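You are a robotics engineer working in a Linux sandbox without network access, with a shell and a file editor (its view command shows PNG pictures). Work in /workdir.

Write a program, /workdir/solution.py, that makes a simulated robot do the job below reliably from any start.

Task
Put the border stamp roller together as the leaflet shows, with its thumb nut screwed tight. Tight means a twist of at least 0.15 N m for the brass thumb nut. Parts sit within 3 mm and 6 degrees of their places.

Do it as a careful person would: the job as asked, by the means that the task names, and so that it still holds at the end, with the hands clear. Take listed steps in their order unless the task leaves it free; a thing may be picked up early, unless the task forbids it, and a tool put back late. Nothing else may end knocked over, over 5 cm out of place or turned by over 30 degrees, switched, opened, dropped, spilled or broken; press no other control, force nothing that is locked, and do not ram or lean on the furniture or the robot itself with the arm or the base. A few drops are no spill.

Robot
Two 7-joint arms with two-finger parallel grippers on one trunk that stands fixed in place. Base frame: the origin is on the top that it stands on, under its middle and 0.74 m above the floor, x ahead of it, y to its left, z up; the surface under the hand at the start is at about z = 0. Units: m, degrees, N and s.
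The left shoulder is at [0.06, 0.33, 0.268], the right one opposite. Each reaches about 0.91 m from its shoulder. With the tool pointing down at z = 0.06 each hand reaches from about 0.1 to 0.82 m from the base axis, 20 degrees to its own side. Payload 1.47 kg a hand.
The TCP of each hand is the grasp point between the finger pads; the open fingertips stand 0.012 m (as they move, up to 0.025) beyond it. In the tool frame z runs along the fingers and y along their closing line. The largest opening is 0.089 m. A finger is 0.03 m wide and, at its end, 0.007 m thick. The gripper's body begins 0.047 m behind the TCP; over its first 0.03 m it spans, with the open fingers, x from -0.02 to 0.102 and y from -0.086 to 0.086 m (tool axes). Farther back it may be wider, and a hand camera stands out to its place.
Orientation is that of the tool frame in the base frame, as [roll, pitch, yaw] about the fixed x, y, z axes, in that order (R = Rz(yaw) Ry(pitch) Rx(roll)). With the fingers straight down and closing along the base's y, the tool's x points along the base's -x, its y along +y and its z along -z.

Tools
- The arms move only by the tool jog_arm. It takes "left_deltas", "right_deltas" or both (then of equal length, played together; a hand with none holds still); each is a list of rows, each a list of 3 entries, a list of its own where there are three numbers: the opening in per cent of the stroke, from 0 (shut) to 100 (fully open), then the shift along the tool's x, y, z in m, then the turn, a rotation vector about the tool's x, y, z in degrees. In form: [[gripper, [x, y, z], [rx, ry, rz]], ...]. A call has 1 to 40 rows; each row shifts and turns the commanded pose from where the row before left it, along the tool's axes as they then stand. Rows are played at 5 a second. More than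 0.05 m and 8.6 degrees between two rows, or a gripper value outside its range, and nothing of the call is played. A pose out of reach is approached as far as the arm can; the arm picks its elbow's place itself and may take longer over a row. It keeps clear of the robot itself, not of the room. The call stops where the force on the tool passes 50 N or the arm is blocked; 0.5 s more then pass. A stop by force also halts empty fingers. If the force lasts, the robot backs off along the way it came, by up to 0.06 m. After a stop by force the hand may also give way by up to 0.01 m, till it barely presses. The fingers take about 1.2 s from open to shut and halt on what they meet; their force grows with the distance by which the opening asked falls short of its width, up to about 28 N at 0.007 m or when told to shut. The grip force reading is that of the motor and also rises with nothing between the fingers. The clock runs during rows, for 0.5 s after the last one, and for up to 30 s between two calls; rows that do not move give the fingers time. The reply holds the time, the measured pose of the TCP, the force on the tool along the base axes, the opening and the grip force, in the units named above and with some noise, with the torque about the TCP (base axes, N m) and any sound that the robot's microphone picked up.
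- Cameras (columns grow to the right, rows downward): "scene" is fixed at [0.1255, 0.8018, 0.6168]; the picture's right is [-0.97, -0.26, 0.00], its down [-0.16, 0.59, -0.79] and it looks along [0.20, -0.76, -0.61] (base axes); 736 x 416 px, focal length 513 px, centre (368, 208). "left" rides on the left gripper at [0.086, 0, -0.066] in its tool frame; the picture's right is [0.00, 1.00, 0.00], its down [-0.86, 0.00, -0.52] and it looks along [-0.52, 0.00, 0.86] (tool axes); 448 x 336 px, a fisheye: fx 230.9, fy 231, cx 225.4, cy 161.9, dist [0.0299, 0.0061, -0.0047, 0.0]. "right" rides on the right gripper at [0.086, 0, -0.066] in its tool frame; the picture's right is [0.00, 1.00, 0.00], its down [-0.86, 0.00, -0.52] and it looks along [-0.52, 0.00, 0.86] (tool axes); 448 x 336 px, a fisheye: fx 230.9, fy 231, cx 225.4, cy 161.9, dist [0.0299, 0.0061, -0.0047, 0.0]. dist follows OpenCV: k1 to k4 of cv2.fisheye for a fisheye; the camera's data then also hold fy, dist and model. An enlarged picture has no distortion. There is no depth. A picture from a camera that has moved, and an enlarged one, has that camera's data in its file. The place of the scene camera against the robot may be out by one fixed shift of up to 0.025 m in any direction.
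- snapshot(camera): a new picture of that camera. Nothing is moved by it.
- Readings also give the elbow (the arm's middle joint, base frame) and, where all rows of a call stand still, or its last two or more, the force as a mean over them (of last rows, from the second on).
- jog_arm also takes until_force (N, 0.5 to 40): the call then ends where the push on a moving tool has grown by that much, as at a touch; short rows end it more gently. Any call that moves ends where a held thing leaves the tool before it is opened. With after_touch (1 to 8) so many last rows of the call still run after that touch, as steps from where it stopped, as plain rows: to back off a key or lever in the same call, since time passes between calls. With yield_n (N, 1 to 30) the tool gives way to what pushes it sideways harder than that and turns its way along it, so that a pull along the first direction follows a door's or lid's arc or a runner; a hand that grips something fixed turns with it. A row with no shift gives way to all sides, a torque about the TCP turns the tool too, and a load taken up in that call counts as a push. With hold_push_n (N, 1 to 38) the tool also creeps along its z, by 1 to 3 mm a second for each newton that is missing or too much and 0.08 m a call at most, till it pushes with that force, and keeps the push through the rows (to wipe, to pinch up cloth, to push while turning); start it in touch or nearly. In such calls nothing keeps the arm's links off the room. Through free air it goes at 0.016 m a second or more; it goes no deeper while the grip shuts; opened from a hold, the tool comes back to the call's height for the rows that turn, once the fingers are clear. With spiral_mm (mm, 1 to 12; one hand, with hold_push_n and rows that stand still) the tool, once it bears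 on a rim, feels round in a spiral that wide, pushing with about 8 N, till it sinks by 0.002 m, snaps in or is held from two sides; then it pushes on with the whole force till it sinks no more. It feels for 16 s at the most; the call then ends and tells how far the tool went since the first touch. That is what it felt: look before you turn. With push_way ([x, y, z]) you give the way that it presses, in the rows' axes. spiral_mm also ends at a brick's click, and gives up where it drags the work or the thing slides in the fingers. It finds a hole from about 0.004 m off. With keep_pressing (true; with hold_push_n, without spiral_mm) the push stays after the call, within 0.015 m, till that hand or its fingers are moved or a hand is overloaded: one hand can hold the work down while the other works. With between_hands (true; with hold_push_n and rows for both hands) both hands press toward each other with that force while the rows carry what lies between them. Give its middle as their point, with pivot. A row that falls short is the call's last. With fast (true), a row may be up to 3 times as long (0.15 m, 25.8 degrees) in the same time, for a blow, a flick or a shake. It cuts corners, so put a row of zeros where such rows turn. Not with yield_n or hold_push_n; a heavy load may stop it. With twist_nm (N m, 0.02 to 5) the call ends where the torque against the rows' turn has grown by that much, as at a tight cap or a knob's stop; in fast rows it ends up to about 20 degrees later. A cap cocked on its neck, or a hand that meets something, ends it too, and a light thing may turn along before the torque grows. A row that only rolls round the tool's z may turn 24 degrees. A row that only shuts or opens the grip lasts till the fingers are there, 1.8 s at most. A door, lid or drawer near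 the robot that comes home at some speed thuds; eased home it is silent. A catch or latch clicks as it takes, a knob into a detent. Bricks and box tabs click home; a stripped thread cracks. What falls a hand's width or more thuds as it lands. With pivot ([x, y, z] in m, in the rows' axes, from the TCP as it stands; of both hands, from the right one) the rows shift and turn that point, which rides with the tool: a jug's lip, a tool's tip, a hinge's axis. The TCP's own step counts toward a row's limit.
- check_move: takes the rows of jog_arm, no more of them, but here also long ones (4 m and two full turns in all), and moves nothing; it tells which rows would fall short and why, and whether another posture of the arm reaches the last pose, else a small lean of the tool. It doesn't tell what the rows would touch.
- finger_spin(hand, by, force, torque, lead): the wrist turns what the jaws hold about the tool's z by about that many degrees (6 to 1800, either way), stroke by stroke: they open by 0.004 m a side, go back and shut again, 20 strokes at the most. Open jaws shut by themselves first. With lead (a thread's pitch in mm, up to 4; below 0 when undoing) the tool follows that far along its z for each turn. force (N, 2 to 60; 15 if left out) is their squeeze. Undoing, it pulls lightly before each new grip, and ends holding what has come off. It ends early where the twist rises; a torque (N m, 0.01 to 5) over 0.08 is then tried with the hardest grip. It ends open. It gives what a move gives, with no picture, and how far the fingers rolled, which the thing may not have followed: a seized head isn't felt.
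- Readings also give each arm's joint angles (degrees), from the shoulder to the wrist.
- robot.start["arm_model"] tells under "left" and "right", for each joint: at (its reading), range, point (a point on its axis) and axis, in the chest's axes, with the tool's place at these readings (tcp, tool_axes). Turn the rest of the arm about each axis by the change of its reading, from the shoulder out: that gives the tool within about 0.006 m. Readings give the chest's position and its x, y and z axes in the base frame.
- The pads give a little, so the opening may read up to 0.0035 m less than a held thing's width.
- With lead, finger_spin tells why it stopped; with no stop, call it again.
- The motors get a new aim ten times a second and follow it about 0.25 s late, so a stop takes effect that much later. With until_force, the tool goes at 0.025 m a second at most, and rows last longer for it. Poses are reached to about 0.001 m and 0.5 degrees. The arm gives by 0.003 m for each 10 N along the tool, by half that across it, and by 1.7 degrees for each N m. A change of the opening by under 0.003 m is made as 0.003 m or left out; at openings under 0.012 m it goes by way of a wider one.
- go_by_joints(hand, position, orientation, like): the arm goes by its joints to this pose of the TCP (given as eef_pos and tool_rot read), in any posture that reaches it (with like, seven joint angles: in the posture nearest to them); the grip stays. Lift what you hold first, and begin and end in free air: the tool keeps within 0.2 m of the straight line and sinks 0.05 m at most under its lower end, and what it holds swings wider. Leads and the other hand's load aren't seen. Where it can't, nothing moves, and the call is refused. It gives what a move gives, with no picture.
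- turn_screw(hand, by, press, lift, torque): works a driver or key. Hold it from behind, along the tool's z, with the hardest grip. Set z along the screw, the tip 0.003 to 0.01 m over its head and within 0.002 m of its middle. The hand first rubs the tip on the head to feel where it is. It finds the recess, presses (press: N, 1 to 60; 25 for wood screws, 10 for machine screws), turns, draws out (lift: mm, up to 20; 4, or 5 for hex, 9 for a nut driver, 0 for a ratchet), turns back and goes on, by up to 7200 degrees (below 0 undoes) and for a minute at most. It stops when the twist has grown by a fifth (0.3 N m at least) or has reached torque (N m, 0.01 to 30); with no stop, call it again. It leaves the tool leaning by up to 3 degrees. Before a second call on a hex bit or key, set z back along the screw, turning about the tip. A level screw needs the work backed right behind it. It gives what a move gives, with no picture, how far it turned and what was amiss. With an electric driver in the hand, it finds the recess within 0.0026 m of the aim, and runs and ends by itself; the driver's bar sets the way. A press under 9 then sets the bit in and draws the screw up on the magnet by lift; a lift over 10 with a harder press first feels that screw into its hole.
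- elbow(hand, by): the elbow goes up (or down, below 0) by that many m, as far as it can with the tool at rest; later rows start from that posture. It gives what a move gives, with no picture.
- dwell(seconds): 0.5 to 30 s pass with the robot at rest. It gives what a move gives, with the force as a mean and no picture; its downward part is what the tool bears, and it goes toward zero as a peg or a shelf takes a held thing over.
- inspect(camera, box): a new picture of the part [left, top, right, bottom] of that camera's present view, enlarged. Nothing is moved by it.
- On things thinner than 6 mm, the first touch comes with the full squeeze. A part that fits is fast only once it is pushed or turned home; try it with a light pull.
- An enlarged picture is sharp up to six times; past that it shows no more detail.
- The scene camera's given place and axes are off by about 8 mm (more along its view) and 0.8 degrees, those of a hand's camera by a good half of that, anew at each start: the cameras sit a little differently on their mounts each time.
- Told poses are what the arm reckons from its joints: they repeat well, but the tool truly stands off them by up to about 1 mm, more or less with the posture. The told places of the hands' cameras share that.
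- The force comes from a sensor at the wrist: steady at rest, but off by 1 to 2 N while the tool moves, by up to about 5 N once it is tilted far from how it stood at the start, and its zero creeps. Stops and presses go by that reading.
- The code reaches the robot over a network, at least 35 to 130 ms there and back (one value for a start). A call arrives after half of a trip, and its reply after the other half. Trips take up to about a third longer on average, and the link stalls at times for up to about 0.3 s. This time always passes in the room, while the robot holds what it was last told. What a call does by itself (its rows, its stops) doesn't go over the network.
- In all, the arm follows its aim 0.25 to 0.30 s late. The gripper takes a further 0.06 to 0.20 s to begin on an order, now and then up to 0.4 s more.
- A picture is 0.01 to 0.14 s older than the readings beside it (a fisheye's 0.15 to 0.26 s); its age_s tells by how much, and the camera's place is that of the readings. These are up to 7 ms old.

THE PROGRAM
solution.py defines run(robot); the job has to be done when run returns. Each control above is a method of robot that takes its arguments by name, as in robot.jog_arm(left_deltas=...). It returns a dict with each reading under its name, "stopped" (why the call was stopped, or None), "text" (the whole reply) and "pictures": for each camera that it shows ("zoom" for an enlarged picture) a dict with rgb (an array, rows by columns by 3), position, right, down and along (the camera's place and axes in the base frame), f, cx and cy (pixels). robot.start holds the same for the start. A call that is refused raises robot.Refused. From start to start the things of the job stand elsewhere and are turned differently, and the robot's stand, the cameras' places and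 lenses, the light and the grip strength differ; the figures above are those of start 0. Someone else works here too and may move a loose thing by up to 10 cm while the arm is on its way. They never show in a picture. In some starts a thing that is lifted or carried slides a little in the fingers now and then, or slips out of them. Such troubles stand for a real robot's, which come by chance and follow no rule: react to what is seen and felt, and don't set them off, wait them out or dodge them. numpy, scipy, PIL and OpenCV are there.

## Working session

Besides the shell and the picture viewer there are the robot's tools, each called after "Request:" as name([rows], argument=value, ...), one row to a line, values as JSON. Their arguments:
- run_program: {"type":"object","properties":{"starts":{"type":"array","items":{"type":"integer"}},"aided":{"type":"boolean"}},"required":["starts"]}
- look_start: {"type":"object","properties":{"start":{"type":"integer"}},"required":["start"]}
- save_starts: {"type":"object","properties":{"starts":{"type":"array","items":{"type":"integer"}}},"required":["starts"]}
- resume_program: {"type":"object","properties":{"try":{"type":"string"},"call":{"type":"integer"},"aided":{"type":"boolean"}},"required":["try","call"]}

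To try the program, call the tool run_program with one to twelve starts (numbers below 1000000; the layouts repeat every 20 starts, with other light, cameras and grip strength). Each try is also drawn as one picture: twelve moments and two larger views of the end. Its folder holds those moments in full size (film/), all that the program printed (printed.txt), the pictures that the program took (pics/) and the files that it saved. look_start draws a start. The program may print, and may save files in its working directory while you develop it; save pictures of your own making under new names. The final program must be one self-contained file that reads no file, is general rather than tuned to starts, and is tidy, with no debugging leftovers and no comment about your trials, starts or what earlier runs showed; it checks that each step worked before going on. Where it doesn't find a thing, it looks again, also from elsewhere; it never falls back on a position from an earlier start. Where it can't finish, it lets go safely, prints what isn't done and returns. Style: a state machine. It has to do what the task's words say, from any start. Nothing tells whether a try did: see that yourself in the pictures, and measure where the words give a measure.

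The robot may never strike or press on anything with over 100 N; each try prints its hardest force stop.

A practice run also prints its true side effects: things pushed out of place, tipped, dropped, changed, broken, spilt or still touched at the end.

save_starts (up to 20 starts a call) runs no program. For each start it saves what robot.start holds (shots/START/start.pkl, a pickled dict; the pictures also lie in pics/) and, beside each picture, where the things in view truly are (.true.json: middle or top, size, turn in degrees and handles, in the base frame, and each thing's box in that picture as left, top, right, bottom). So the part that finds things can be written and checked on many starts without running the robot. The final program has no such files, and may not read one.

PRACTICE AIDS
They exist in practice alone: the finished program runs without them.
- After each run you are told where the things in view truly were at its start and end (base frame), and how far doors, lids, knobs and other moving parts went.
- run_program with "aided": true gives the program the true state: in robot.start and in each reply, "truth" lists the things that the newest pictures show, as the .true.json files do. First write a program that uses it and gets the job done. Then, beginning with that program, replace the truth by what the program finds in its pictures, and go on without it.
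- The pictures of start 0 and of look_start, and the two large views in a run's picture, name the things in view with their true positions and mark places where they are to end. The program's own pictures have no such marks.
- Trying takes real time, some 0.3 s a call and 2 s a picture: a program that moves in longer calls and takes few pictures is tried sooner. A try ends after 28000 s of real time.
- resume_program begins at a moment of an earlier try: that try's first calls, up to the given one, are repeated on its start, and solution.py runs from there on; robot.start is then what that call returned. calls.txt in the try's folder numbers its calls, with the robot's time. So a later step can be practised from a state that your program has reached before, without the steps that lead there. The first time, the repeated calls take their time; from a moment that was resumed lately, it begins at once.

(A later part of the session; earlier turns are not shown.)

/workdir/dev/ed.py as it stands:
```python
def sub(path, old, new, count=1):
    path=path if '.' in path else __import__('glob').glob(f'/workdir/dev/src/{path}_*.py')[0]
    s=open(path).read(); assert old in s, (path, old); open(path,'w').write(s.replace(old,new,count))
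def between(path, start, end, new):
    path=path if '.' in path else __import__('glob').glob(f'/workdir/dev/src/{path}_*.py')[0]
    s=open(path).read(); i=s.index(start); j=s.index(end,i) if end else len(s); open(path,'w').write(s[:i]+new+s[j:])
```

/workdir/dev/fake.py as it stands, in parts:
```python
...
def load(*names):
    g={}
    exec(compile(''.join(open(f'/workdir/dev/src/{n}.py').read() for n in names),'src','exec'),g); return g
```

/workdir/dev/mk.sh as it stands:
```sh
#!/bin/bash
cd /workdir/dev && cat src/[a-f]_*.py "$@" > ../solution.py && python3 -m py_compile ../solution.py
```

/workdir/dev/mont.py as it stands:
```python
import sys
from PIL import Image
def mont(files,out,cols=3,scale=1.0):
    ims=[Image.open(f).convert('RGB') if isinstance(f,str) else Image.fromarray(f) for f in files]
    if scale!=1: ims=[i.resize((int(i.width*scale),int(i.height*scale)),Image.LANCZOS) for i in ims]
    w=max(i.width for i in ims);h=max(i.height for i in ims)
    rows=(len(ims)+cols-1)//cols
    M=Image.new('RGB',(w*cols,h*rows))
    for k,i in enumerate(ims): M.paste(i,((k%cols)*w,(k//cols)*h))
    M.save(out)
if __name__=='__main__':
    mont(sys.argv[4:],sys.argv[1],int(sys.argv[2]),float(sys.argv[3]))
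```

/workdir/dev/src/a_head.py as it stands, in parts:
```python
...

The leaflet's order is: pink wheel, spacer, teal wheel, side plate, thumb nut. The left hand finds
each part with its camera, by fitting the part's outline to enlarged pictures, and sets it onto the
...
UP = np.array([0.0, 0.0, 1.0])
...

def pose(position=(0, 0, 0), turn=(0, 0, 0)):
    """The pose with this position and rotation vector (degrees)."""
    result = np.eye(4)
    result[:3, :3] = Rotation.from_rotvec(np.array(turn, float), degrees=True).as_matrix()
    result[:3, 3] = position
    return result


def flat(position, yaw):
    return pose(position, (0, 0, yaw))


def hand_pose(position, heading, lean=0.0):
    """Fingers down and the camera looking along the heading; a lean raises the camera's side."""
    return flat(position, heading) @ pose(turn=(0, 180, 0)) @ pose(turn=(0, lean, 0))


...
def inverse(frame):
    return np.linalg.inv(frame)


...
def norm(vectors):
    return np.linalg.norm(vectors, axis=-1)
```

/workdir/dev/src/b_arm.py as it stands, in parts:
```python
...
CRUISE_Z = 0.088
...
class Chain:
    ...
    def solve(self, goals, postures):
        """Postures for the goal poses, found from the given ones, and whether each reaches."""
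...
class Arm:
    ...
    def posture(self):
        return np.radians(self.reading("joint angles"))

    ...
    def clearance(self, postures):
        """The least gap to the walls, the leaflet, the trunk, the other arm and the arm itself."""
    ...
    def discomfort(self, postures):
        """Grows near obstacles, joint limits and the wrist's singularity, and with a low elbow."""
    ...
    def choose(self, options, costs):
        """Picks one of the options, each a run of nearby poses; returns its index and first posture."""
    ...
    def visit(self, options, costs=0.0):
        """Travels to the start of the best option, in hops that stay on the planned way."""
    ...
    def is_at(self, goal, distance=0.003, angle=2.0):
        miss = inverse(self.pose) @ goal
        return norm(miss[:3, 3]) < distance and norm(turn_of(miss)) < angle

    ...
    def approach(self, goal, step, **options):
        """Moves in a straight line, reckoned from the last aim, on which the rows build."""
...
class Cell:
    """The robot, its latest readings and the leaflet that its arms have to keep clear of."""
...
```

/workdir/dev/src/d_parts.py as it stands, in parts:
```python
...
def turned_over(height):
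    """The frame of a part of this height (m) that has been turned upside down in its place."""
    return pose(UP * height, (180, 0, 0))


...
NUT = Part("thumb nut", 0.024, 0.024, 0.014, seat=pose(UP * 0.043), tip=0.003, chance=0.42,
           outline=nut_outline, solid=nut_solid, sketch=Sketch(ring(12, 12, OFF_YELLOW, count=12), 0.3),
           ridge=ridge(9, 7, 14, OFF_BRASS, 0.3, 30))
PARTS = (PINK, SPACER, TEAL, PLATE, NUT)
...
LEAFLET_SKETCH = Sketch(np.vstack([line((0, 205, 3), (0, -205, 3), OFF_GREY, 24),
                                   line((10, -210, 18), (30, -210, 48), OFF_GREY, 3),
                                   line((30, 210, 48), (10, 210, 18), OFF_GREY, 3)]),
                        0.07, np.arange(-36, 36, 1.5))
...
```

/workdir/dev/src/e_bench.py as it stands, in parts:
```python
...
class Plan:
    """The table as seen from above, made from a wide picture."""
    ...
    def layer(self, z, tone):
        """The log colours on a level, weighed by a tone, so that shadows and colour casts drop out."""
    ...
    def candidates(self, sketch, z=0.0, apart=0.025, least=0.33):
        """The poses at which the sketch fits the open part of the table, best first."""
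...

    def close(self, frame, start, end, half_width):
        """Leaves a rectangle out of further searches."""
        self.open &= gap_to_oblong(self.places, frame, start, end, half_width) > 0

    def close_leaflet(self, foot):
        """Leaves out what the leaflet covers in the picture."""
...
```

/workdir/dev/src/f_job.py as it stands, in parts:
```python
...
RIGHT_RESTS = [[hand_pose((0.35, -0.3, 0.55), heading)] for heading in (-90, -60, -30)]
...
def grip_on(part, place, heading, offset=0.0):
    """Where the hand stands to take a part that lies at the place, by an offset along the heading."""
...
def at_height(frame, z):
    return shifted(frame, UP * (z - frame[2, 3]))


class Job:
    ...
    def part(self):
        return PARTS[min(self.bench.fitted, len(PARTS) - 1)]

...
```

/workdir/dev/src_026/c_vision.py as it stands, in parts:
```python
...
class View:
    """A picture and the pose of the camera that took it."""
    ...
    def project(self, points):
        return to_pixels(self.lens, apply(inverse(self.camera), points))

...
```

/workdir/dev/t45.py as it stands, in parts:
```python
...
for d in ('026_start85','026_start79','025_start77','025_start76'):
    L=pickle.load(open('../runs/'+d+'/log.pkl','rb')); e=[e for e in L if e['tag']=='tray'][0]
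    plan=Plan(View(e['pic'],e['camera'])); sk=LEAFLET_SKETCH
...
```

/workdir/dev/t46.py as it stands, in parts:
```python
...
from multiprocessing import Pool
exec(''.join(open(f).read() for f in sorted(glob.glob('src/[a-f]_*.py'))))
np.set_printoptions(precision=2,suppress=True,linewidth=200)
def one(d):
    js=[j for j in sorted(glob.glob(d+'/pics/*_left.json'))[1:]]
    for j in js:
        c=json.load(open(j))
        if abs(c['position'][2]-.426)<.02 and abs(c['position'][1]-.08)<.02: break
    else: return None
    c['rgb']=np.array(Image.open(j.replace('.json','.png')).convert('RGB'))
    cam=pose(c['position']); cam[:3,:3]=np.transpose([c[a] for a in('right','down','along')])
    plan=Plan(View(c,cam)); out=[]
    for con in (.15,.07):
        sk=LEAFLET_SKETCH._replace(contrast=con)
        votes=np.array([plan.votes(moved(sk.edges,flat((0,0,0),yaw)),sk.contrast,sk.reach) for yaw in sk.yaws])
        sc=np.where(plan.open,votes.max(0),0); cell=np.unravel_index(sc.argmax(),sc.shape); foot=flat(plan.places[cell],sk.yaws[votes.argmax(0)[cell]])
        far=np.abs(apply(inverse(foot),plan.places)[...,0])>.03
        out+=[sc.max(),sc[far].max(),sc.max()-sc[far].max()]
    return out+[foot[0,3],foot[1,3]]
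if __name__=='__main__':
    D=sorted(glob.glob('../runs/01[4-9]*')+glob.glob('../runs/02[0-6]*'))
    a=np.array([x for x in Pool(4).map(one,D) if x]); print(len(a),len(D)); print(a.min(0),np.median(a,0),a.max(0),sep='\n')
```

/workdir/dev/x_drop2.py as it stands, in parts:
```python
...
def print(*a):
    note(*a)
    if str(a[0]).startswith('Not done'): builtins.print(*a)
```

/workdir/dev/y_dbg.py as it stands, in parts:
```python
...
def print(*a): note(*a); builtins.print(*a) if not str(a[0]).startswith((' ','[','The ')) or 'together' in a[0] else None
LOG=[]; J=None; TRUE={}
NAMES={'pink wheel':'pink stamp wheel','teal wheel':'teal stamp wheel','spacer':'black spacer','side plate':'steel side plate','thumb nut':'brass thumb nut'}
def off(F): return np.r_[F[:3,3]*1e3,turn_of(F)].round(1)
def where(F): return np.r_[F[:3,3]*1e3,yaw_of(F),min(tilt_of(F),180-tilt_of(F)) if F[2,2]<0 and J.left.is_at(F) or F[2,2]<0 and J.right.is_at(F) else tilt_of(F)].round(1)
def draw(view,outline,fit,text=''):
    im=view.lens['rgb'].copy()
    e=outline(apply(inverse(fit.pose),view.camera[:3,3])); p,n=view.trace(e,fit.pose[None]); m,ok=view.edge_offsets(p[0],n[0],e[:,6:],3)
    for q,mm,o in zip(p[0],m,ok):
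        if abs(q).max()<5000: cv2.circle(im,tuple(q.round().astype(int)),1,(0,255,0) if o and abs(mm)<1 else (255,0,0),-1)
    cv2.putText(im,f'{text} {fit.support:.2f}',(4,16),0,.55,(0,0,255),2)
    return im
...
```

```bash
cd /workdir/runs; awk '/DROP side plate/{f=1} f' 027_start88/dbg.txt | grep -v ' tray 0\|roller 0\|nut 0' | awk '/^\[/{st=$2} !/^    v/ || st!="SURVEY" || $4>0.5' | cut -c1-130 | head -60; grep -n -i 'reach\|short' 027_start89/calls.txt | head
```

```text
Fit: TEST DROP side plate tray 30.
[813] RECOVER fitted=3
[816] SURVEY fitted=3
    v318 side plate 0.74 at [338.  552.8   2.2   9.1  41.7] d [-1.1 -5.1 -5.8  0. ]  true [ 297. -121.   15.] -121.0 90
[823] FETCH fitted=3
    v320 side plate 0.19 at [340.8 540.9  11.7   7.9  41.1] d [ -0.4 -15.5  -0.8  -1.6]  true [ 297. -121.   15.] -121.0 90
The side plate does not show where it was seen.
[840] SEARCH fitted=3
    v321 side plate 0.40 at [ 338.5  544.7   10.9 -179.5   36.8] d [-0.1 -0.2  0.2  0.2]  true [ 297. -121.   15.] -121.0 90
    v322 side plate 0.36 at [339.9 543.4   8.5   0.3 109. ] d [ 0. -0.  0. -0.]  true [ 297. -121.   15.] -121.0 90
    v323 side plate 0.32 at [ 339.9  541.3    7.8 -179.8   61.1] d [-0.  -0.  -0.2 -0.2]  true [ 297. -121.   15.] -121.0 90
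    v324 side plate 0.40 at [338.6 544.7  10.8   0.6  37. ] d [-0.1  0.1  0.3  0.3]  true [ 297. -121.   15.] -121.0 90
[847] SURVEY fitted=3
    v361 side plate 0.52 at [301.5 561.4  13.1  95.2  10.5] d [ 4.5  9.   5.1 11.3]  true [ 297. -121.   15.] -121.0 90
The side plate is not in plain sight.
[888] SEARCH fitted=3
    v365 side plate 0.42 at [498.6 185.2  15.8  87.8  79.6] d [-0.2 -0.1 -0.  -0.3]  true [ 297. -121.   15.] -121.0 90
    v366 side plate 0.52 at [498.4 187.2  16.4  89.8  80.3] d [-0. -0.  0. -0.]  true [ 297. -121.   15.] -121.0 90
    v367 side plate 0.53 at [501.5 186.8  10.8  89.8  69.6] d [-0.3 -0.1  2.  -0.1]  true [ 297. -121.   15.] -121.0 90
    v368 side plate 0.49 at [501.5 184.8  14.6 105.2  59.9] d [0.2 0.2 2.  0.1]  true [ 297. -121.   15.] -121.0 90
[904] FETCH fitted=3
Fetch: the left arm has no clear posture for the place.
[904] RECOVER fitted=3
[910] SURVEY fitted=3
    v396 side plate 0.86 at [339.9 547.    2.7  19.3  52.7] d [-3.6 -6.  -5.3 -0. ]  true [ 297. -121.   15.] -121.0 90
[936] FETCH fitted=3
    v397 side plate 0.24 at [346.8 540.2  10.7  18.4  52.5] d [  0.8 -12.6  -0.6  -1.1]  true [ 297. -121.   15.] -121.0 90
The side plate does not show where it was seen.
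[947] SEARCH fitted=3
    v398 side plate 0.36 at [ 340.3  540.     7.  -179.9   67. ] d [-0.2  0.  -0.9  0.1]  true [ 297. -121.   15.] -121.0 90
    v399 side plate 0.35 at [337.1 544.   10.9   1.  111.4] d [-0.   0.1 -0.1  0.2]  true [ 297. -121.   15.] -121.0 90
    v400 side plate 0.41 at [336.7 538.    8.4   2.6  78.2] d [-0.1 -0.2  1.2  0.5]  true [ 297. -121.   15.] -121.0 90
    v401 side plate 0.36 at [338.5 538.1   3.2   1.   56. ] d [-0.  -0.  -0.  -0.1]  true [ 297. -121.   15.] -121.0 90
[955] SURVEY fitted=3
The side plate is not in plain sight.
[996] SEARCH fitted=3
    v442 side plate 0.43 at [498.7 185.7  15.4  87.8  79.5] d [ 0.1  0.  -0.  -0.4]  true [ 297. -121.   15.] -121.0 90
    v443 side plate 0.53 at [498.6 187.5  15.6  89.9  80.1] d [ 0. -0.  0. -0.]  true [ 297. -121.   15.] -121.0 90
    v444 side plate 0.58 at [500.2 187.2  11.   90.2  75.8] d [ 0.5 -0.9  0.6 -1.2]  true [ 297. -121.   15.] -121.0 90
    v445 side plate 0.52 at [501.6 187.2  10.3  90.   69.6] d [-0.5 -0.   2.   0.1]  true [ 297. -121.   15.] -121.0 90
[1011] FETCH fitted=3
Fetch: the left arm has no clear posture for the place.
[1011] RECOVER fitted=3
[1017] SURVEY fitted=3
    v473 side plate 0.61 at [345.9 539.4   2.2 168.4  17.3] d [-4.4  7.6 -5.8  5.3]  true [ 297. -121.   15.] -121.0 90
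The side plate is not in plain sight.
[1048] SEARCH fitted=3
    v486 side plate 0.45 at [500.1 185.5   9.5  88.   78.2] d [0.2 0.3 0.2 0.8]  true [ 297. -121.   15.] -121.0 90
    v487 side plate 0.52 at [498.6 187.4  15.9  89.9  80.1] d [-0.  -0.1  0.   0.1]  true [ 297. -121.   15.] -121.0 90
    v488 side plate 0.43 at [498.8 185.6  15.3  87.9  79.5] d [ 0.1 -0.1 -0.  -0.3]  true [ 297. -121.   15.] -121.0 90
    v489 side plate 0.53 at [501.6 187.1  10.6  89.9  69.5] d [-0.3 -0.   2.  -0.1]  true [ 297. -121.   15.] -121.0 90
[1063] FETCH fitted=3
Fetch: the left arm has no clear posture for the place.
[1063] RECOVER fitted=3
[1069] GIVE_UP fitted=3
Not done: the side plate is not on, the thumb nut is not on, the thumb nut is not tight.
```

```bash
cd /workdir/dev; cat > t47.py <<'E'
import glob,pickle,numpy as np,collections,json,sys
from PIL import Image
from mont import mont
exec(''.join(open(f).read() for f in sorted(glob.glob('src/[a-f]_*.py'))))
np.set_printoptions(precision=3,suppress=True,linewidth=200)
def plans_of(d):
    L=pickle.load(open(d+'/log.pkl','rb')); e=[e for e in L if e['tag']=='tray'][-1]
    def told(c):
        cam=pose(c['position']); cam[:3,:3]=np.transpose([c[a] for a in('right','down','along')]); return cam
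    fix=inverse(told(e['pic']))@e['camera']; out=[]
    for j in sorted(glob.glob(d+'/pics/*_left.json'))[-4:]:
        c=json.load(open(j)); c['rgb']=np.array(Image.open(j.replace('.json','.png')).convert('RGB'))
        out.append(Plan(View(c,told(c)@fix)))
    return out,L
if __name__=='__main__':
  ims=[]
  for d in sys.argv[2:]:
    plans,L=plans_of('../runs/'+d); part=PARTS[int(sys.argv[1])]; foot=next(plans[0].candidates(LEAFLET_SKETCH))
    handle=[e for e in L if e['tag']=='roller' and e['support']>.5][-1]['pose']
    t=np.array(next(v for k,v in L[-1]['truth'].items() if part.name.split()[-1] in k)['centre']); print(d,t)
    for p in plans:
        p.close_leaflet(foot); p.close(handle,-.016,.18,.012)
        for sk,z in((part.ridge,0),(part.sketch,.008)):
            c=list(islice(p.candidates(sk,z),12)); print([k for k,x in enumerate(c) if norm(x[:2,3]-t[:2])<.02],[tuple((x[:2,3]*1e3).round().astype(int).tolist()) for x in c[:6]])
        q=p.view.project(t).round().astype(int); im=np.pad(p.view.lens['rgb'],((60,60),(60,60),(0,0)))[max(q[1],0):q[1]+120,max(q[0],0):q[0]+120]
        ims.append(cv2.resize(im,(360,360)) if im.size else np.zeros((360,360,3),np.uint8))
  mont(ims,'a.png',4)
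E
python3 t47.py 3 027_start88 025_start76
```

```text
027_start88 [ 0.297 -0.121  0.017]
[] [(112, 336), (114, 310), (108, -292), (492, 186), (90, -274), (104, 360)]
[] [(100, -306), (110, 354), (318, 166), (366, 568), (308, 556), (112, 302)]
[] [(108, -296), (290, 160), (314, 170), (492, 194), (314, 116), (90, -276)]
[11] [(100, -308), (108, -358), (320, 174), (352, 138), (114, -330), (510, -378)]
[] [(370, 568), (314, -168), (300, 188), (340, 542), (274, 336), (290, 420)]
[] [(292, 158), (312, 174), (344, 548), (366, 560), (554, 608), (308, 558)]
[] [(112, 332), (110, 306), (298, 556), (108, 360), (488, 184), (292, 156)]
[] [(102, 304), (306, 556), (326, 164), (366, 568), (338, 562), (364, 594)]
025_start76 [ 0.195 -0.223  0.027]
[0] [(196, -232), (106, -286), (114, 310), (318, 514), (112, 336), (462, 76)]
[0] [(196, -234), (102, -306), (314, 520), (286, 98), (288, 504), (256, 508)]
[0] [(192, -228), (260, 86), (106, -290), (462, 76), (286, 98), (464, 118)]
[8] [(102, -306), (286, 102), (110, -354), (306, 74), (524, -392), (116, -328)]
[] [(318, 528), (464, 88), (548, 624), (260, 624), (260, 520), (318, 558)]
[] [(288, 500), (302, 38), (262, 516), (320, 526), (574, 576), (280, 104)]
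[2] [(100, 290), (316, 530), (198, -238), (72, -260), (458, 78), (462, -130)]
[0] [(200, -240), (102, 306), (292, 92), (258, 508), (288, 512), (316, 520)]
```

View /workdir/dev/a.png

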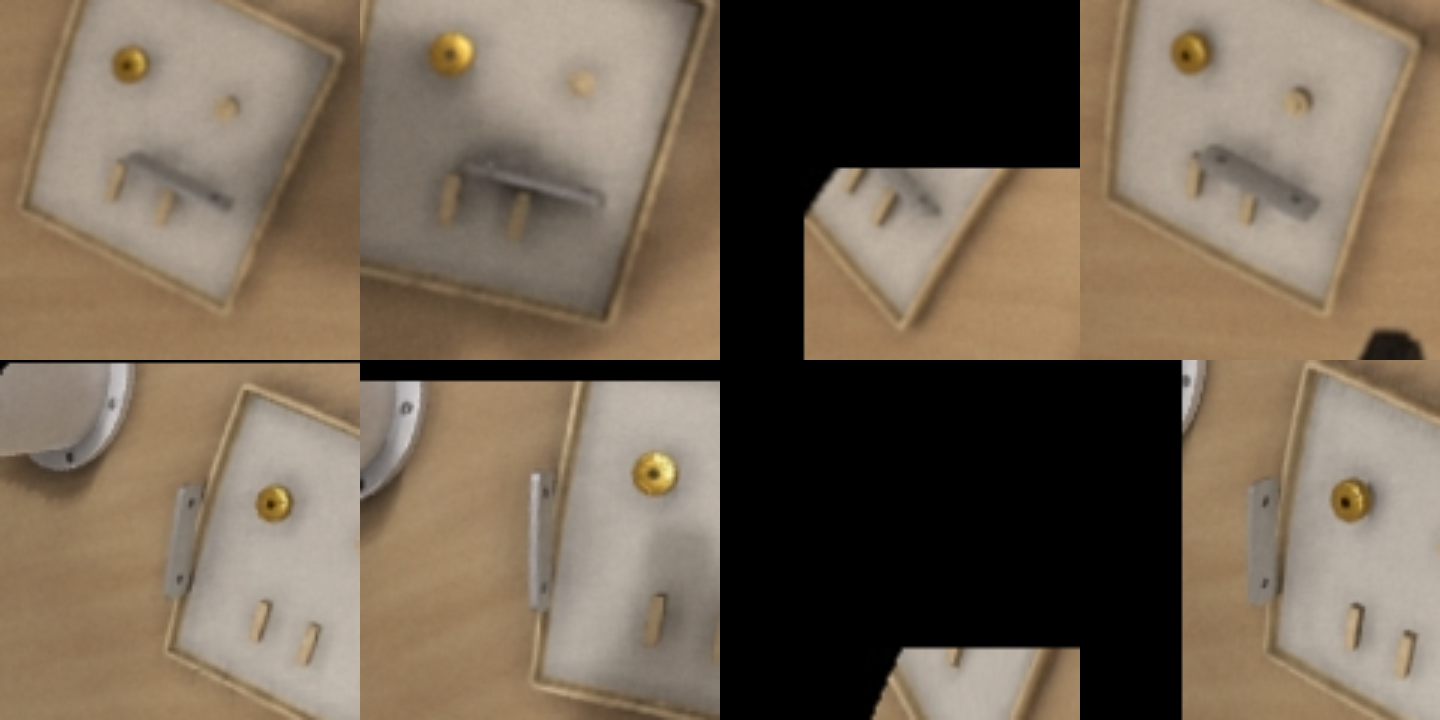

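```bash
cd /workdir/dev; awk '$0~/ (96[0-9]|97[0-9]|98[0-4]|102[5-9]|103[0-6]|11[89][0-9])(\.[0-9]+)? ?s/' ../runs/027_start89/calls.txt | cut -c1-330 | head -40; head -3 ../runs/027_start89/calls.txt | cut -c1-300
```

```text
749 960.9 s dwell
750 961.0 s inspect
751 966.6 s go_by_joints
752 967.6 s go_by_joints
753 968.7 s go_by_joints
754 970.2 s go_by_joints
755 971.2 s go_by_joints
756 972.2 s go_by_joints
757 973.2 s go_by_joints
758 974.1 s go_by_joints
759 975.1 s go_by_joints
760 976.3 s go_by_joints
761 977.9 s jog_arm
762 979.0 s dwell
763 979.1 s inspect
764 980.0 s jog_arm
765 982.6 s jog_arm
766 984.2 s dwell
808 1025.0 s dwell
809 1025.1 s inspect
810 1031.0 s go_by_joints
811 1032.2 s go_by_joints
812 1033.4 s go_by_joints
813 1034.7 s go_by_joints
814 1036.4 s go_by_joints
931 1183.2 s go_by_joints
932 1184.5 s go_by_joints
933 1185.5 s go_by_joints
934 1186.5 s go_by_joints
935 1187.5 s go_by_joints
936 1188.6 s go_by_joints
937 1189.6 s go_by_joints
938 1191.0 s go_by_joints
939 1192.6 s go_by_joints
940 1193.7 s go_by_joints
941 1195.3 s jog_arm
942 1196.5 s dwell
943 1196.6 s inspect
944 1197.5 s jog_arm
945 1198.5 s jog_arm
1 1.2 s go_by_joints
2 2.3 s go_by_joints
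3 3.4 s go_by_joints
```

```bash
cd /workdir/dev; cat > t48.py <<'E'
import glob,pickle,numpy as np,collections,json,sys
from multiprocessing import Pool
exec(''.join(open(f).read() for f in sorted(glob.glob('src/[a-f]_*.py'))))
np.set_printoptions(precision=2,suppress=True,linewidth=200)
NAMES={'pink wheel':'pink stamp wheel','teal wheel':'teal stamp wheel','spacer':'black spacer','side plate':'steel side plate','thumb nut':'brass thumb nut'}
def detail(p,z):
    B=p.BORDER; a=np.dstack([p.layer(z,t)[B:-B,B:-B] for t in np.eye(3)])
    return np.nan_to_num(cv2.GaussianBlur(a,(0,0),1)-cv2.GaussianBlur(a,(0,0),4))
def changes(p,q,z=.016):
    n,b=detail(p,z),detail(q,z)
    score=cv2.GaussianBlur(norm(n-b)*(norm(n)>norm(b)),(0,0),4)*p.open
    for k in range(6):
        cell=np.unravel_index(score.argmax(),score.shape); yield p.places[cell]+UP*z,score.max()
        score[norm(p.places-p.places[cell])<.035]=0
def one(d):
    L=pickle.load(open(d+'/log.pkl','rb')); out=[]; prev=None; last=None
    for k,e in enumerate(L):
        if e['tag']!='tray' or (k and L[k-1]['tag']=='tray') or e['fitted']>4: continue
        part=PARTS[e['fitted']]; t=e['truth'].get(NAMES[part.name])
        if t is None: continue
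        c=np.array(t['centre'])
        if prev is not None and prev['fitted']==e['fitted'] and NAMES[part.name] in prev['truth'] and norm(c-prev['truth'][NAMES[part.name]]['centre'])>.006:
            p,q=Plan(View(e['pic'],e['camera'])),Plan(View(prev['pic'],prev['camera']))
            p.close_leaflet(next(p.candidates(LEAFLET_SKETCH)))
            eye=e['camera'][:3,3]; g=eye+(c-eye)*(eye[2]-.016)/(eye[2]-c[2])
            C=list(changes(p,q)); r=[i for i,(x,s) in enumerate(C) if norm(x-g)<part.length/2+.006]
            out.append((d[-11:],part.name,(c*1e3).round(),t['tilt'],r[:1],round(norm(C[r[0]][0]-g)*1e3) if r else None,np.array([s for x,s in C[:4]])))
        prev=e
    return out
if __name__=='__main__':
    R=sum(Pool(2).map(one,sorted(glob.glob('../runs/02[457]*'))),[])
    print(len(R),collections.Counter(str(r[4]) for r in R))
    for n in NAMES: print(n,sorted(r[5] for r in R if r[1]==n and r[4]))
    for r in R:
        if r[4]!=[0]: print(*r)
E
time python3 t48.py
```

```text
146 Counter({'[0]': 135, '[1]': 6, '[2]': 2, '[3]': 2, '[]': 1})
pink wheel [1, 1, 1, 3, 3, 6, 6, 6, 7, 8, 10, 11, 15, 17, 18, 18, 18, 18, 18, 19, 20, 20, 20, 21, 22, 23, 23, 23]
teal wheel [1, 2, 2, 3, 3, 3, 3, 3, 4, 4, 5, 5, 6, 6, 6, 8, 9, 10, 13, 15, 15, 16, 16, 18, 19]
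spacer [0, 1, 1, 1, 1, 1, 1, 1, 1, 2, 2, 2, 2, 2, 2, 2, 2, 2, 2, 2, 2, 2, 3, 3, 3, 3, 3, 3, 5, 7]
side plate [4, 7, 7, 9, 11, 11, 11, 13, 13, 14, 14, 14, 14, 17, 19, 19, 21, 24, 25, 25, 27, 27, 28, 28, 28, 28, 28, 28, 29, 29, 30, 31, 33, 34]
thumb nut [1, 1, 1, 1, 2, 2, 2, 2, 2, 2, 2, 2, 2, 2, 3, 3, 3, 4, 4, 4, 4, 5, 5, 6, 6, 6, 7, 7]
024_start73 side plate [257. 262.  17.] 90 [1] 17 [0.19 0.18 0.14 0.11]
025_start74 side plate [223. 347.   8.] 180 [] None [0.18 0.15 0.12 0.09]
025_start74 side plate [210.  84.   2.] 180 [1] 28 [0.16 0.16 0.15 0.14]
025_start76 pink wheel [346.  73.  26.] 90 [2] 17 [0.19 0.15 0.14 0.13]
025_start76 side plate [ 195. -223.   27.] 90 [3] 25 [0.1  0.09 0.09 0.09]
027_start86 side plate [335. 240.   2.] 180 [1] 14 [0.15 0.12 0.11 0.1 ]
027_start88 pink wheel [260. 130.  10.] 180 [2] 8 [0.11 0.11 0.1  0.06]
027_start88 spacer [278. 565.  11.] 90 [1] 7 [0.17 0.13 0.06 0.05]
027_start89 side plate [317. -57.  16.] 0 [3] 34 [0.17 0.17 0.08 0.06]
027_start89 side plate [389. 250.   2.] 180 [1] 28 [0.1  0.09 0.08 0.08]
027_start90 side plate [ 350. -127.   14.] 9 [1] 24 [0.1  0.09 0.07 0.06]
real	1m4.689s
user	1m57.136s
sys	0m2.894s
```

```bash
cd /workdir/dev; cat > e13.py <<'E'
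from ed import *
sub('e','''    def close(self, frame''','''    def details(self, z):
        """The fine detail of the colours on a level, which soft shadows lack."""
        inner = np.s_[self.BORDER:-self.BORDER]
        colours = np.dstack([self.layer(z, tone)[inner, inner] for tone in np.eye(3)])
        return np.nan_to_num(cv2.GaussianBlur(colours, (0, 0), 1) - cv2.GaussianBlur(colours, (0, 0), 4))

    def arrivals(self, earlier, z, size):
        """The places on a level at which a thing of this size has turned up since an earlier plan."""
        now, before = self.details(z), earlier.details(z)
        news = np.clip(norm(now - before) * (norm(now) > norm(before)) - 0.03, 0, 0.2) * self.open
        while news.any():
            score = cv2.GaussianBlur(news, (0, 0), 0.3 * size / self.CELL)
            place = self.places[np.unravel_index(score.argmax(), score.shape)]
            for _ in range(3):
                near = norm(self.places - place) < 0.6 * size + 0.003
                place = np.average(self.places[near], 0, news[near] + 1e-9)
            news[near] = 0
            yield pose(place + UP * z)

    def close(self, frame''')
E
python3 e13.py; python3 - <<'E'
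s=open('t48.py').read()
s=s.replace("g=eye+(c-eye)*(eye[2]-.016)/(eye[2]-c[2])","z=part.width/2+.004; g=eye+(c-eye)*(eye[2]-z)/(eye[2]-c[2])")
s=s.replace("C=list(changes(p,q))","C=[(x[:3,3],0) for x in islice(p.arrivals(q,z,part.length),8)]")
s=s.replace("if r[4]!=[0]: print(*r)","if r[4]!=[0] or r[5]>9: print(*r[:6])")
open('t49.py','w').write(s)
E
time python3 t49.py
```

```text
146 Counter({'[0]': 138, '[1]': 7, '[4]': 1})
pink wheel [1, 1, 1, 3, 3, 3, 3, 4, 4, 4, 4, 4, 4, 5, 5, 6, 6, 7, 8, 8, 9, 10, 10, 10, 11, 12, 13, 19]
teal wheel [1, 1, 1, 1, 2, 2, 2, 2, 2, 2, 2, 2, 2, 2, 3, 3, 3, 3, 3, 4, 4, 4, 5, 6, 8]
spacer [0, 1, 1, 1, 1, 1, 1, 1, 1, 1, 2, 2, 2, 2, 2, 2, 2, 2, 2, 2, 2, 3, 3, 3, 3, 3, 4, 4, 4, 7]
side plate [1, 1, 2, 2, 2, 2, 2, 3, 3, 3, 4, 4, 4, 4, 4, 4, 4, 4, 5, 5, 5, 5, 6, 6, 6, 6, 6, 7, 8, 8, 9, 10, 19, 20, 36]
thumb nut [0, 1, 1, 2, 2, 2, 2, 2, 2, 2, 2, 2, 3, 3, 3, 3, 3, 4, 4, 4, 5, 5, 5, 6, 6, 6, 6, 7]
025_start74 pink wheel [318. 488.   6.] 180 [0] 10
025_start74 side plate [223. 347.   8.] 180 [4] 20
025_start74 side plate [285. 250.   2.] 180 [0] 10
025_start76 pink wheel [346.  73.  26.] 90 [1] 6
025_start76 side plate [ 195. -223.   27.] 90 [1] 6
027_start87 pink wheel [347. 263.  12.] 0 [0] 10
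027_start87 pink wheel [153.  76.   6.] 180 [0] 19
027_start87 side plate [341. -92.  16.] 12 [0] 19
027_start88 pink wheel [382. 312.  12.] 0 [0] 12
027_start88 pink wheel [260. 130.  10.] 180 [1] 1
027_start88 spacer [278. 565.  11.] 90 [1] 7
027_start89 pink wheel [335. 259.   6.] 180 [0] 10
027_start89 pink wheel [280. 220.  10.] 180 [0] 13
027_start89 side plate [317. -57.  16.] 0 [1] 36
027_start89 side plate [389. 250.   2.] 180 [1] 5
027_start90 pink wheel [245. 156.  26.] 73 [1] 4
027_start91 pink wheel [283. 381.  12.] 0 [0] 11
real	1m15.236s
user	2m19.395s
sys	0m3.115s
```

```bash
cd /workdir/dev; cat fake.py | head -40; cat > t50.py <<'E'
import glob,pickle,numpy as np
exec(''.join(open(f).read() for f in sorted(glob.glob('src/[a-f]_*.py'))))
np.set_printoptions(precision=3,suppress=True,linewidth=200)
class R: start=pickle.load(open('../shots/9/start.pkl','rb')); Refused=Exception
cell=Cell(R()); cell.leaflet_foot=flat((.51,.166,0),1)
i,q=cell.right.choose(RIGHT_RESTS,0.); cell.readings['right_joint angles']=np.degrees(q)
a=cell.left; print(np.degrees(a.chain.low),np.degrees(a.chain.high))
place=pose((.25,.242,0))@turned_over(.014)
for h in range(0,360,15):
    g=grip_on(NUT,place,h)
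    try:
        i,q=a.choose([[at_height(g,CRUISE_Z),g]],0.); q2,ok=a.chain.solve(g[None],q[None])
        print(h,np.degrees(q2[0]).round(),a.clearance(q[None]),a.clearance(q2),a.discomfort(q2))
    except Setback as e: print(h,e)
E
python3 t50.py
```

```text
import pickle,sys,json,time
import numpy as np
np.set_printoptions(precision=4,suppress=True,linewidth=200)
class Fake:
    class Refused(Exception): pass
    def __init__(s,i): s.start=pickle.load(open(f'/workdir/shots/{i}/start.pkl','rb'))
def truth(i):
    T={}
    for c in ['scene','left','right']:
        for t in json.load(open(f'/workdir/shots/{i}/pics/000_{c}.true.json'))['things']: T[t['name']]=t
    return T
def load(*names):
    g={}
    exec(compile(''.join(open(f'/workdir/dev/src/{n}.py').read() for n in names),'src','exec'),g); return g
[-175. -116. -175.   -3. -175.  -95. -175.] [175. 118. 175. 181. 175. 178. 175.]
0 [ 59.  -8.   2. 172. 122. -15. 117.] [0.049] [0.034] [4.957]
15 [ 65.  -3.  -4. 168. 128. -19. 127.] [0.073] [0.061] [2.982]
30 [ 76.   1. -16. 163. 137. -22. 131.] [0.073] [0.071] [1.927]
45 [ 91. -57. -73. 177. -83.  69. -42.] [0.05] [0.046] [4.674]
60 [ 93. -47. -71. 174. -75.  62. -29.] [0.06] [0.056] [3.161]
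75 [ 93. -39. -68. 171. -66.  56. -19.] [0.068] [0.063] [2.163]
90 [ 94. -34. -69. 169. -60.  54. -10.] [0.076] [0.07] [1.508]
105 [ 82. -22. -56. 168. -43.  45.  -9.] [0.079] [0.072] [1.155]
120 [ 63. -15. -36. 168. -26.  40.  -9.] [0.081] [0.073] [0.867]
135 [ 52. -13. -26. 167. -16.  40.  -4.] [0.083] [0.075] [0.655]
150 [ 44. -12. -20. 167.  -8.  39.   2.] [0.084] [0.076] [0.564]
165 [ 38. -12. -16. 167.  -2.  39.   9.] [0.084] [0.076] [0.59]
180 [ 31. -12. -12. 168.   4.  38.  16.] [0.081] [0.073] [0.74]
195 [ 19. -13.  -1. 169.  13.  37.  22.] [0.077] [0.069] [1.031]
210 [-12. -17.  33. 170.  33.  39.  20.] [0.054] [0.041] [1.384]
225 [-10. -19.  30. 172.  39.  38.  29.] [0.051] [0.039] [2.083]
240 [ 67. -51. -83. 173. -60.  47. 107.] [0.061] [0.057] [3.211]
255 [ -12.    8.    8.  154. -150.  -27. -137.] [0.073] [0.071] [1.702]
270 [ -24.    4.   17.  159. -144.  -23. -132.] [0.069] [0.069] [1.735]
285 [ -21.   -0.   11.  164. -133.  -21. -130.] [0.058] [0.061] [2.129]
300 [  -8.   -5.   -4.  169. -127.  -17. -123.] [0.054] [0.059] [3.478]
315 [ 71. -15. -40. 168. 146. -11.  18.] [0.043] [0.039] [4.625]
330 [   5.  -11.   -4.  170. -140.  -10.  -67.] [0.032] [0.028] [6.133]
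345 [ 39. -10.  11. 170. 140. -10.  74.] [0.034] [0.03] [5.753]
```

```bash
cd /workdir/dev; cat > x11.py <<'E'

np.set_printoptions(precision=1,suppress=True,linewidth=200)
def run(robot):
    cell=Cell(robot); cell.leaflet_foot=flat((.5,.16,0),0); a=cell.left; cell.right.visit(RIGHT_RESTS)
    for az,h,lean in ((-25,150,-15),(-25,90,-15),(-25,150,0),(-25,-25,0),(-25,60,0),(-25,240,0),(-25,-25,35),(-25,30,-15),(10,190,0),(-60,120,0),(-60,-60,0),(-60,30,0)):
        u=np.array([np.cos(np.radians(az)),np.sin(np.radians(az)),0]); c=a.chain.points[0]*[1,1,0]+UP*.085
        try: a.visit([[hand_pose(c+u*.3,h,lean)]])
        except Setback as e: print(az,h,lean,e); continue
        for r in np.arange(.28,.13,-.02):
            g=hand_pose(c+u*r,h,lean); s=a.approach(g,.01)
            if not a.is_at(g) : break
        print(az,h,lean,'r',round(r,2),'got',round(float(norm((a.pose[:3,3]-c)[:2])),3),np.degrees(a.posture),'clear',a.clearance(a.posture[None])*1e3,s)
        ch=inverse(a.pose)@hand_pose(c+u*(r-.02),h,lean)
        print('   ',robot.check_move(left_deltas=[[100,ch[:3,3].tolist(),[0,0,0]]])['text'][:230].replace('\n',' | '))
        a.approach(hand_pose(c+u*.3+UP*.05,h,lean),.03)
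E
./mk.sh x11.py
```

```text
(no output)
```

Request:
run_program(starts=[9], aided=true)

```text
start 9: the program ran to its end; ended at 185 s after 159 calls; force stops 0; side effects: none; picture: runs/028_start9/film.png
truly, at the start (base frame, m): roller handle middle [0.323, 0.201, 0.025], turned 33.0 degrees; pink stamp wheel middle [0.385, 0.397, 0.012], turned -91.0 degrees; black spacer middle [0.246, -0.023, 0.017], turned -99.0 degrees; teal stamp wheel middle [0.304, 0.443, 0.011], turned -91.0 degrees; steel side plate middle [0.319, -0.07, 0.016], turned -99.0 degrees; brass thumb nut middle [0.235, -0.092, 0.013], turned -99.0 degrees; roller leaflet middle [0.607, 0.166, 0.133], turned -89.0 degrees; stamp wheel tray middle [0.343, 0.422, 0.008], turned -91.0 degrees; roller fittings tray middle [0.275, -0.063, 0.009], turned -99.0 degrees; iron type holder middle [0.34, 0.64, 0.011], turned -90.0 degrees
truly, at the end (base frame, m): roller handle middle [0.323, 0.201, 0.025], turned 33.0 degrees; pink stamp wheel middle [0.385, 0.397, 0.012], turned -91.0 degrees; black spacer middle [0.246, -0.023, 0.017], turned -99.0 degrees; teal stamp wheel middle [0.304, 0.443, 0.011], turned -91.0 degrees; steel side plate middle [0.319, -0.07, 0.016], turned -99.0 degrees; brass thumb nut middle [0.235, -0.092, 0.013], turned -99.0 degrees; roller fittings tray middle [0.275, -0.063, 0.009], turned -99.0 degrees; stamp wheel tray middle [0.343, 0.422, 0.008], turned -91.0 degrees; roller leaflet middle [0.607, 0.166, 0.133], turned -89.0 degrees
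r 0.16 got 0.176 [  59.1  -74.1  -50.7  180.4  -51.    74.  -145.4] clear [19.] None
    left hand would fall short: row 1 (row 1: the arm would meet the robot's body; short by 0.036 m and 0.0 degrees; no clear posture reaches the last pose from here; it does with the tool turned by [-10.0, 28.0, 0.0] degrees about th
-25 60 0 r 0.14 got 0.158 [  69.4 -103.4  -64.4  181.1  -64.2  102.9  -49.6] clear [24.3] None
    left hand would fall short: row 1 (row 1: the arm would meet the robot's body; short by 0.037 m and 0.0 degrees; no clear posture reaches the last pose from here)
-25 240 0 r 0.14 got 0.158 [  69.4 -103.2  -64.2  181.   -64.   102.8  130.2] clear [24.3] None
    left hand would fall short: row 1 (row 1: the arm would meet the robot's body; short by 0.037 m and 0.0 degrees; no clear posture reaches the last pose from here)
-25 -25 35 r 0.14 got 0.14 [  97.4  -65.2  -77.6  158.5  -43.2   94.9 -133. ] clear [37.3] None
    every row is in reach
-25 30 -15 r 0.18 got 0.185 [  95.4 -115.1  -66.7  181.1  -80.6  123.1  -60.4] clear [-2.] None
    left hand would fall short: row 1 (row 1: joint 2, 4 at its end (1 is at the shoulder); short by 0.023 m and 0.0 degrees; another posture of the arm reaches the last pose)
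10 190 0 r 0.14 got 0.151 [  37.7 -115.8  -67.6  181.2  -67.   115.3   48.9] clear [-6.1] None
    left hand would fall short: row 1 (row 1: joint 2, 4 at its end (1 is at the shoulder); short by 0.029 m and 0.0 degrees; no clear posture reaches the last pose from here; it does with the tool turned by [-12.0, 9.0, 0.0] degrees 
-60 120 0 r 0.14 got 0.151 [ 107.6 -115.6  -67.7  181.1  -67.   115.1   48.8] clear [-5.4] None
    left hand would fall short: row 1 (row 1: joint 2, 4 at its end (1 is at the shoulder); short by 0.03 m and 0.0 degrees; another posture of the arm reaches the last pose)
-60 -60 0 r 0.16 got 0.173 [  93.8  -76.   -50.8  180.9  -51.1   75.5 -145.4] clear [16.] None
    left hand would fall short: row 1 (row 1: the arm would meet the robot's body; short by 0.033 m and 0.0 degrees; no clear posture reaches the last pose from here; it does with the tool turned by [8.0, 29.0, 0.0] degrees about the 
-60 30 0 r 0.14 got 0.151 [ 108.  -115.7  -67.5  181.2  -67.   115.4  -40.8] clear [-5.6] None
    left hand would fall short: row 1 (row 1: joint 2, 4 at its end (1 is at the shoulder); short by 0.031 m and 0.0 degrees; no clear posture reaches the last pose from here; it does with the tool turned by [26.0, 15.0, 0.0] degrees
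```

```bash
cd /workdir/dev; head -9 ../runs/028_start9/printed.txt | cut -c1-260
```

```text
-25 150 -15 r 0.14 got 0.14 [ 35.  -48.1 -11.2 177.6  -9.7  65.4   3.8] clear [43.] None
    every row is in reach
-25 90 -15 r 0.14 got 0.141 [ 64.3 -64.4 -31.1 180.9 -37.7  77.1 -23.1] clear [24.] None
    left hand would fall short: row 1 (row 1: the arm would meet the robot's body; short by 0.016 m and 0.0 degrees; no clear posture reaches the last pose from here; it does with the tool turned by [0.0, 29.0, 8.0] degrees about the 
-25 150 0 r 0.14 got 0.151 [  72.7 -115.9  -67.5  181.2  -67.   115.3   44. ] clear [-6.4] None
    left hand would fall short: row 1 (row 1: joint 2, 4 at its end (1 is at the shoulder); short by 0.03 m and 0.0 degrees; no clear posture reaches the last pose from here; it does with the tool turned by [-4.0, 14.0, 0.0] degrees a
-25 -25 0 r 0.16 got 0.176 [  59.1  -74.1  -50.7  180.4  -51.    74.  -145.4] clear [19.] None
    left hand would fall short: row 1 (row 1: the arm would meet the robot's body; short by 0.036 m and 0.0 degrees; no clear posture reaches the last pose from here; it does with the tool turned by [-10.0, 28.0, 0.0] degrees about th
-25 60 0 r 0.14 got 0.158 [  69.4 -103.4  -64.4  181.1  -64.2  102.9  -49.6] clear [24.3] None
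```

```bash
cd /workdir; cat > solution.py <<'E'
def run(robot):
    s=robot.start
    for k in s:
        if k.startswith(('left_e','left_j','left_t','right_j')): print(k,s[k])
    print(robot.check_move(left_deltas=[[36,[-0.012,0,0.046],[0,0,0]]])['text'][:600])
    r=robot.jog_arm(left_deltas=[[36,[-0.0012,0,0.0046],[0,0,0]]]*10); print(r['text'][:900])
    robot.snapshot(camera='scene')
E
```

```text
(no output)
```

Request:
resume_program(try="027_start89", call=764)

```text
start 89: the program ran to its end; ended at 983 s after 3 calls; force stops 0; side effects: br wheel ribs is still touched; picture: runs/029_start89/film.png
truly, at the start (base frame, m): roller handle middle [0.323, 0.201, 0.025], turned 33.0 degrees; pink stamp wheel middle [0.385, 0.397, 0.012], turned -91.0 degrees; black spacer middle [0.246, -0.023, 0.017], turned -99.0 degrees; teal stamp wheel middle [0.303, 0.443, 0.011], turned -91.0 degrees; steel side plate middle [0.319, -0.07, 0.016], turned -99.0 degrees; brass thumb nut middle [0.235, -0.092, 0.013], turned -99.0 degrees; roller fittings tray middle [0.275, -0.063, 0.009], turned -99.0 degrees; stamp wheel tray middle [0.343, 0.423, 0.008], turned -91.0 degrees; roller leaflet middle [0.607, 0.166, 0.133], turned -89.0 degrees; iron type holder middle [0.34, 0.64, 0.011], turned -90.0 degrees
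truly, at the end (base frame, m): roller handle middle [0.345, 0.164, 0.026], turned -41.0 degrees; pink stamp wheel middle [0.283, 0.217, 0.01], turned 26.0 degrees; black spacer middle [0.284, 0.217, 0.02], turned 27.0 degrees; teal stamp wheel middle [0.284, 0.218, 0.028], turned 138.0 degrees; steel side plate middle [0.303, 0.201, 0.038], turned -42.0 degrees; brass thumb nut middle [0.25, 0.242, 0.007], turned 167.0 degrees; stamp wheel tray middle [0.343, 0.423, 0.008], turned -91.0 degrees; roller fittings tray middle [0.275, -0.063, 0.009], turned -99.0 degrees; roller leaflet middle [0.607, 0.166, 0.133], turned -89.0 degrees; iron type holder middle [0.34, 0.64, 0.011], turned -90.0 degrees
left_eef_pos [0.2372, 0.2535, 0.0879]
left_tool_rot [-179.9, 15.1, 135.0]
left_joint angles [-10.4, -24.1, 8.7, 166.4, -150.1, -30.4, -72.1]
left_elbow [-0.009, 0.3089, 0.557]
right_joint angles [-31.8, -21.6, 22.8, 79.5, 9.4, 120.4, -95.9]
every row is in reach
time_s: 983.3
left_eef_pos: [0.2541, 0.2385, 0.0511]
left_tool_rot: [179.3, 15.3, 134.8]
left_contact_force: [-4.1, 3.0, 18.7]
left_ft_torque: [-0.02, -0.23, -0.04]
left_gripper_width: 0.0288
left_gripper_force: 5.8
left_joint angles: [-4.5, -12.9, 5.7, 166.2, -142.1, -18.7, -79.2]
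left_elbow: [0.046, 0.324, 0.5651]
right_eef_pos: [0.3497, -0.3007, 0.5495]
right_tool_rot: [-179.8, 0.1, 90.1]
right_contact_force: [0.0, 0.1, -0.5]
right_ft_torque: [-0.01, 0.0, 0.02]
right_gripper_width: 0.0888
right_gripper_force: 0.0
right_joint angles: [-31.8, -21.6, 22.8, 79.5, 9.4, 120.4, -95.9]
right_elbow: [0.0171, -0.28, 0.5579]
left joints allow a turn about the tool's z of: [140.0, -160.0]
chest position: [-0.0001, 0.0001, 0.268]
chest axes: [[1.0, 0.0, 0.0002], [0.0, 1.0, 0.0001], [-0.0002, -0.0001, 1.0]]
```

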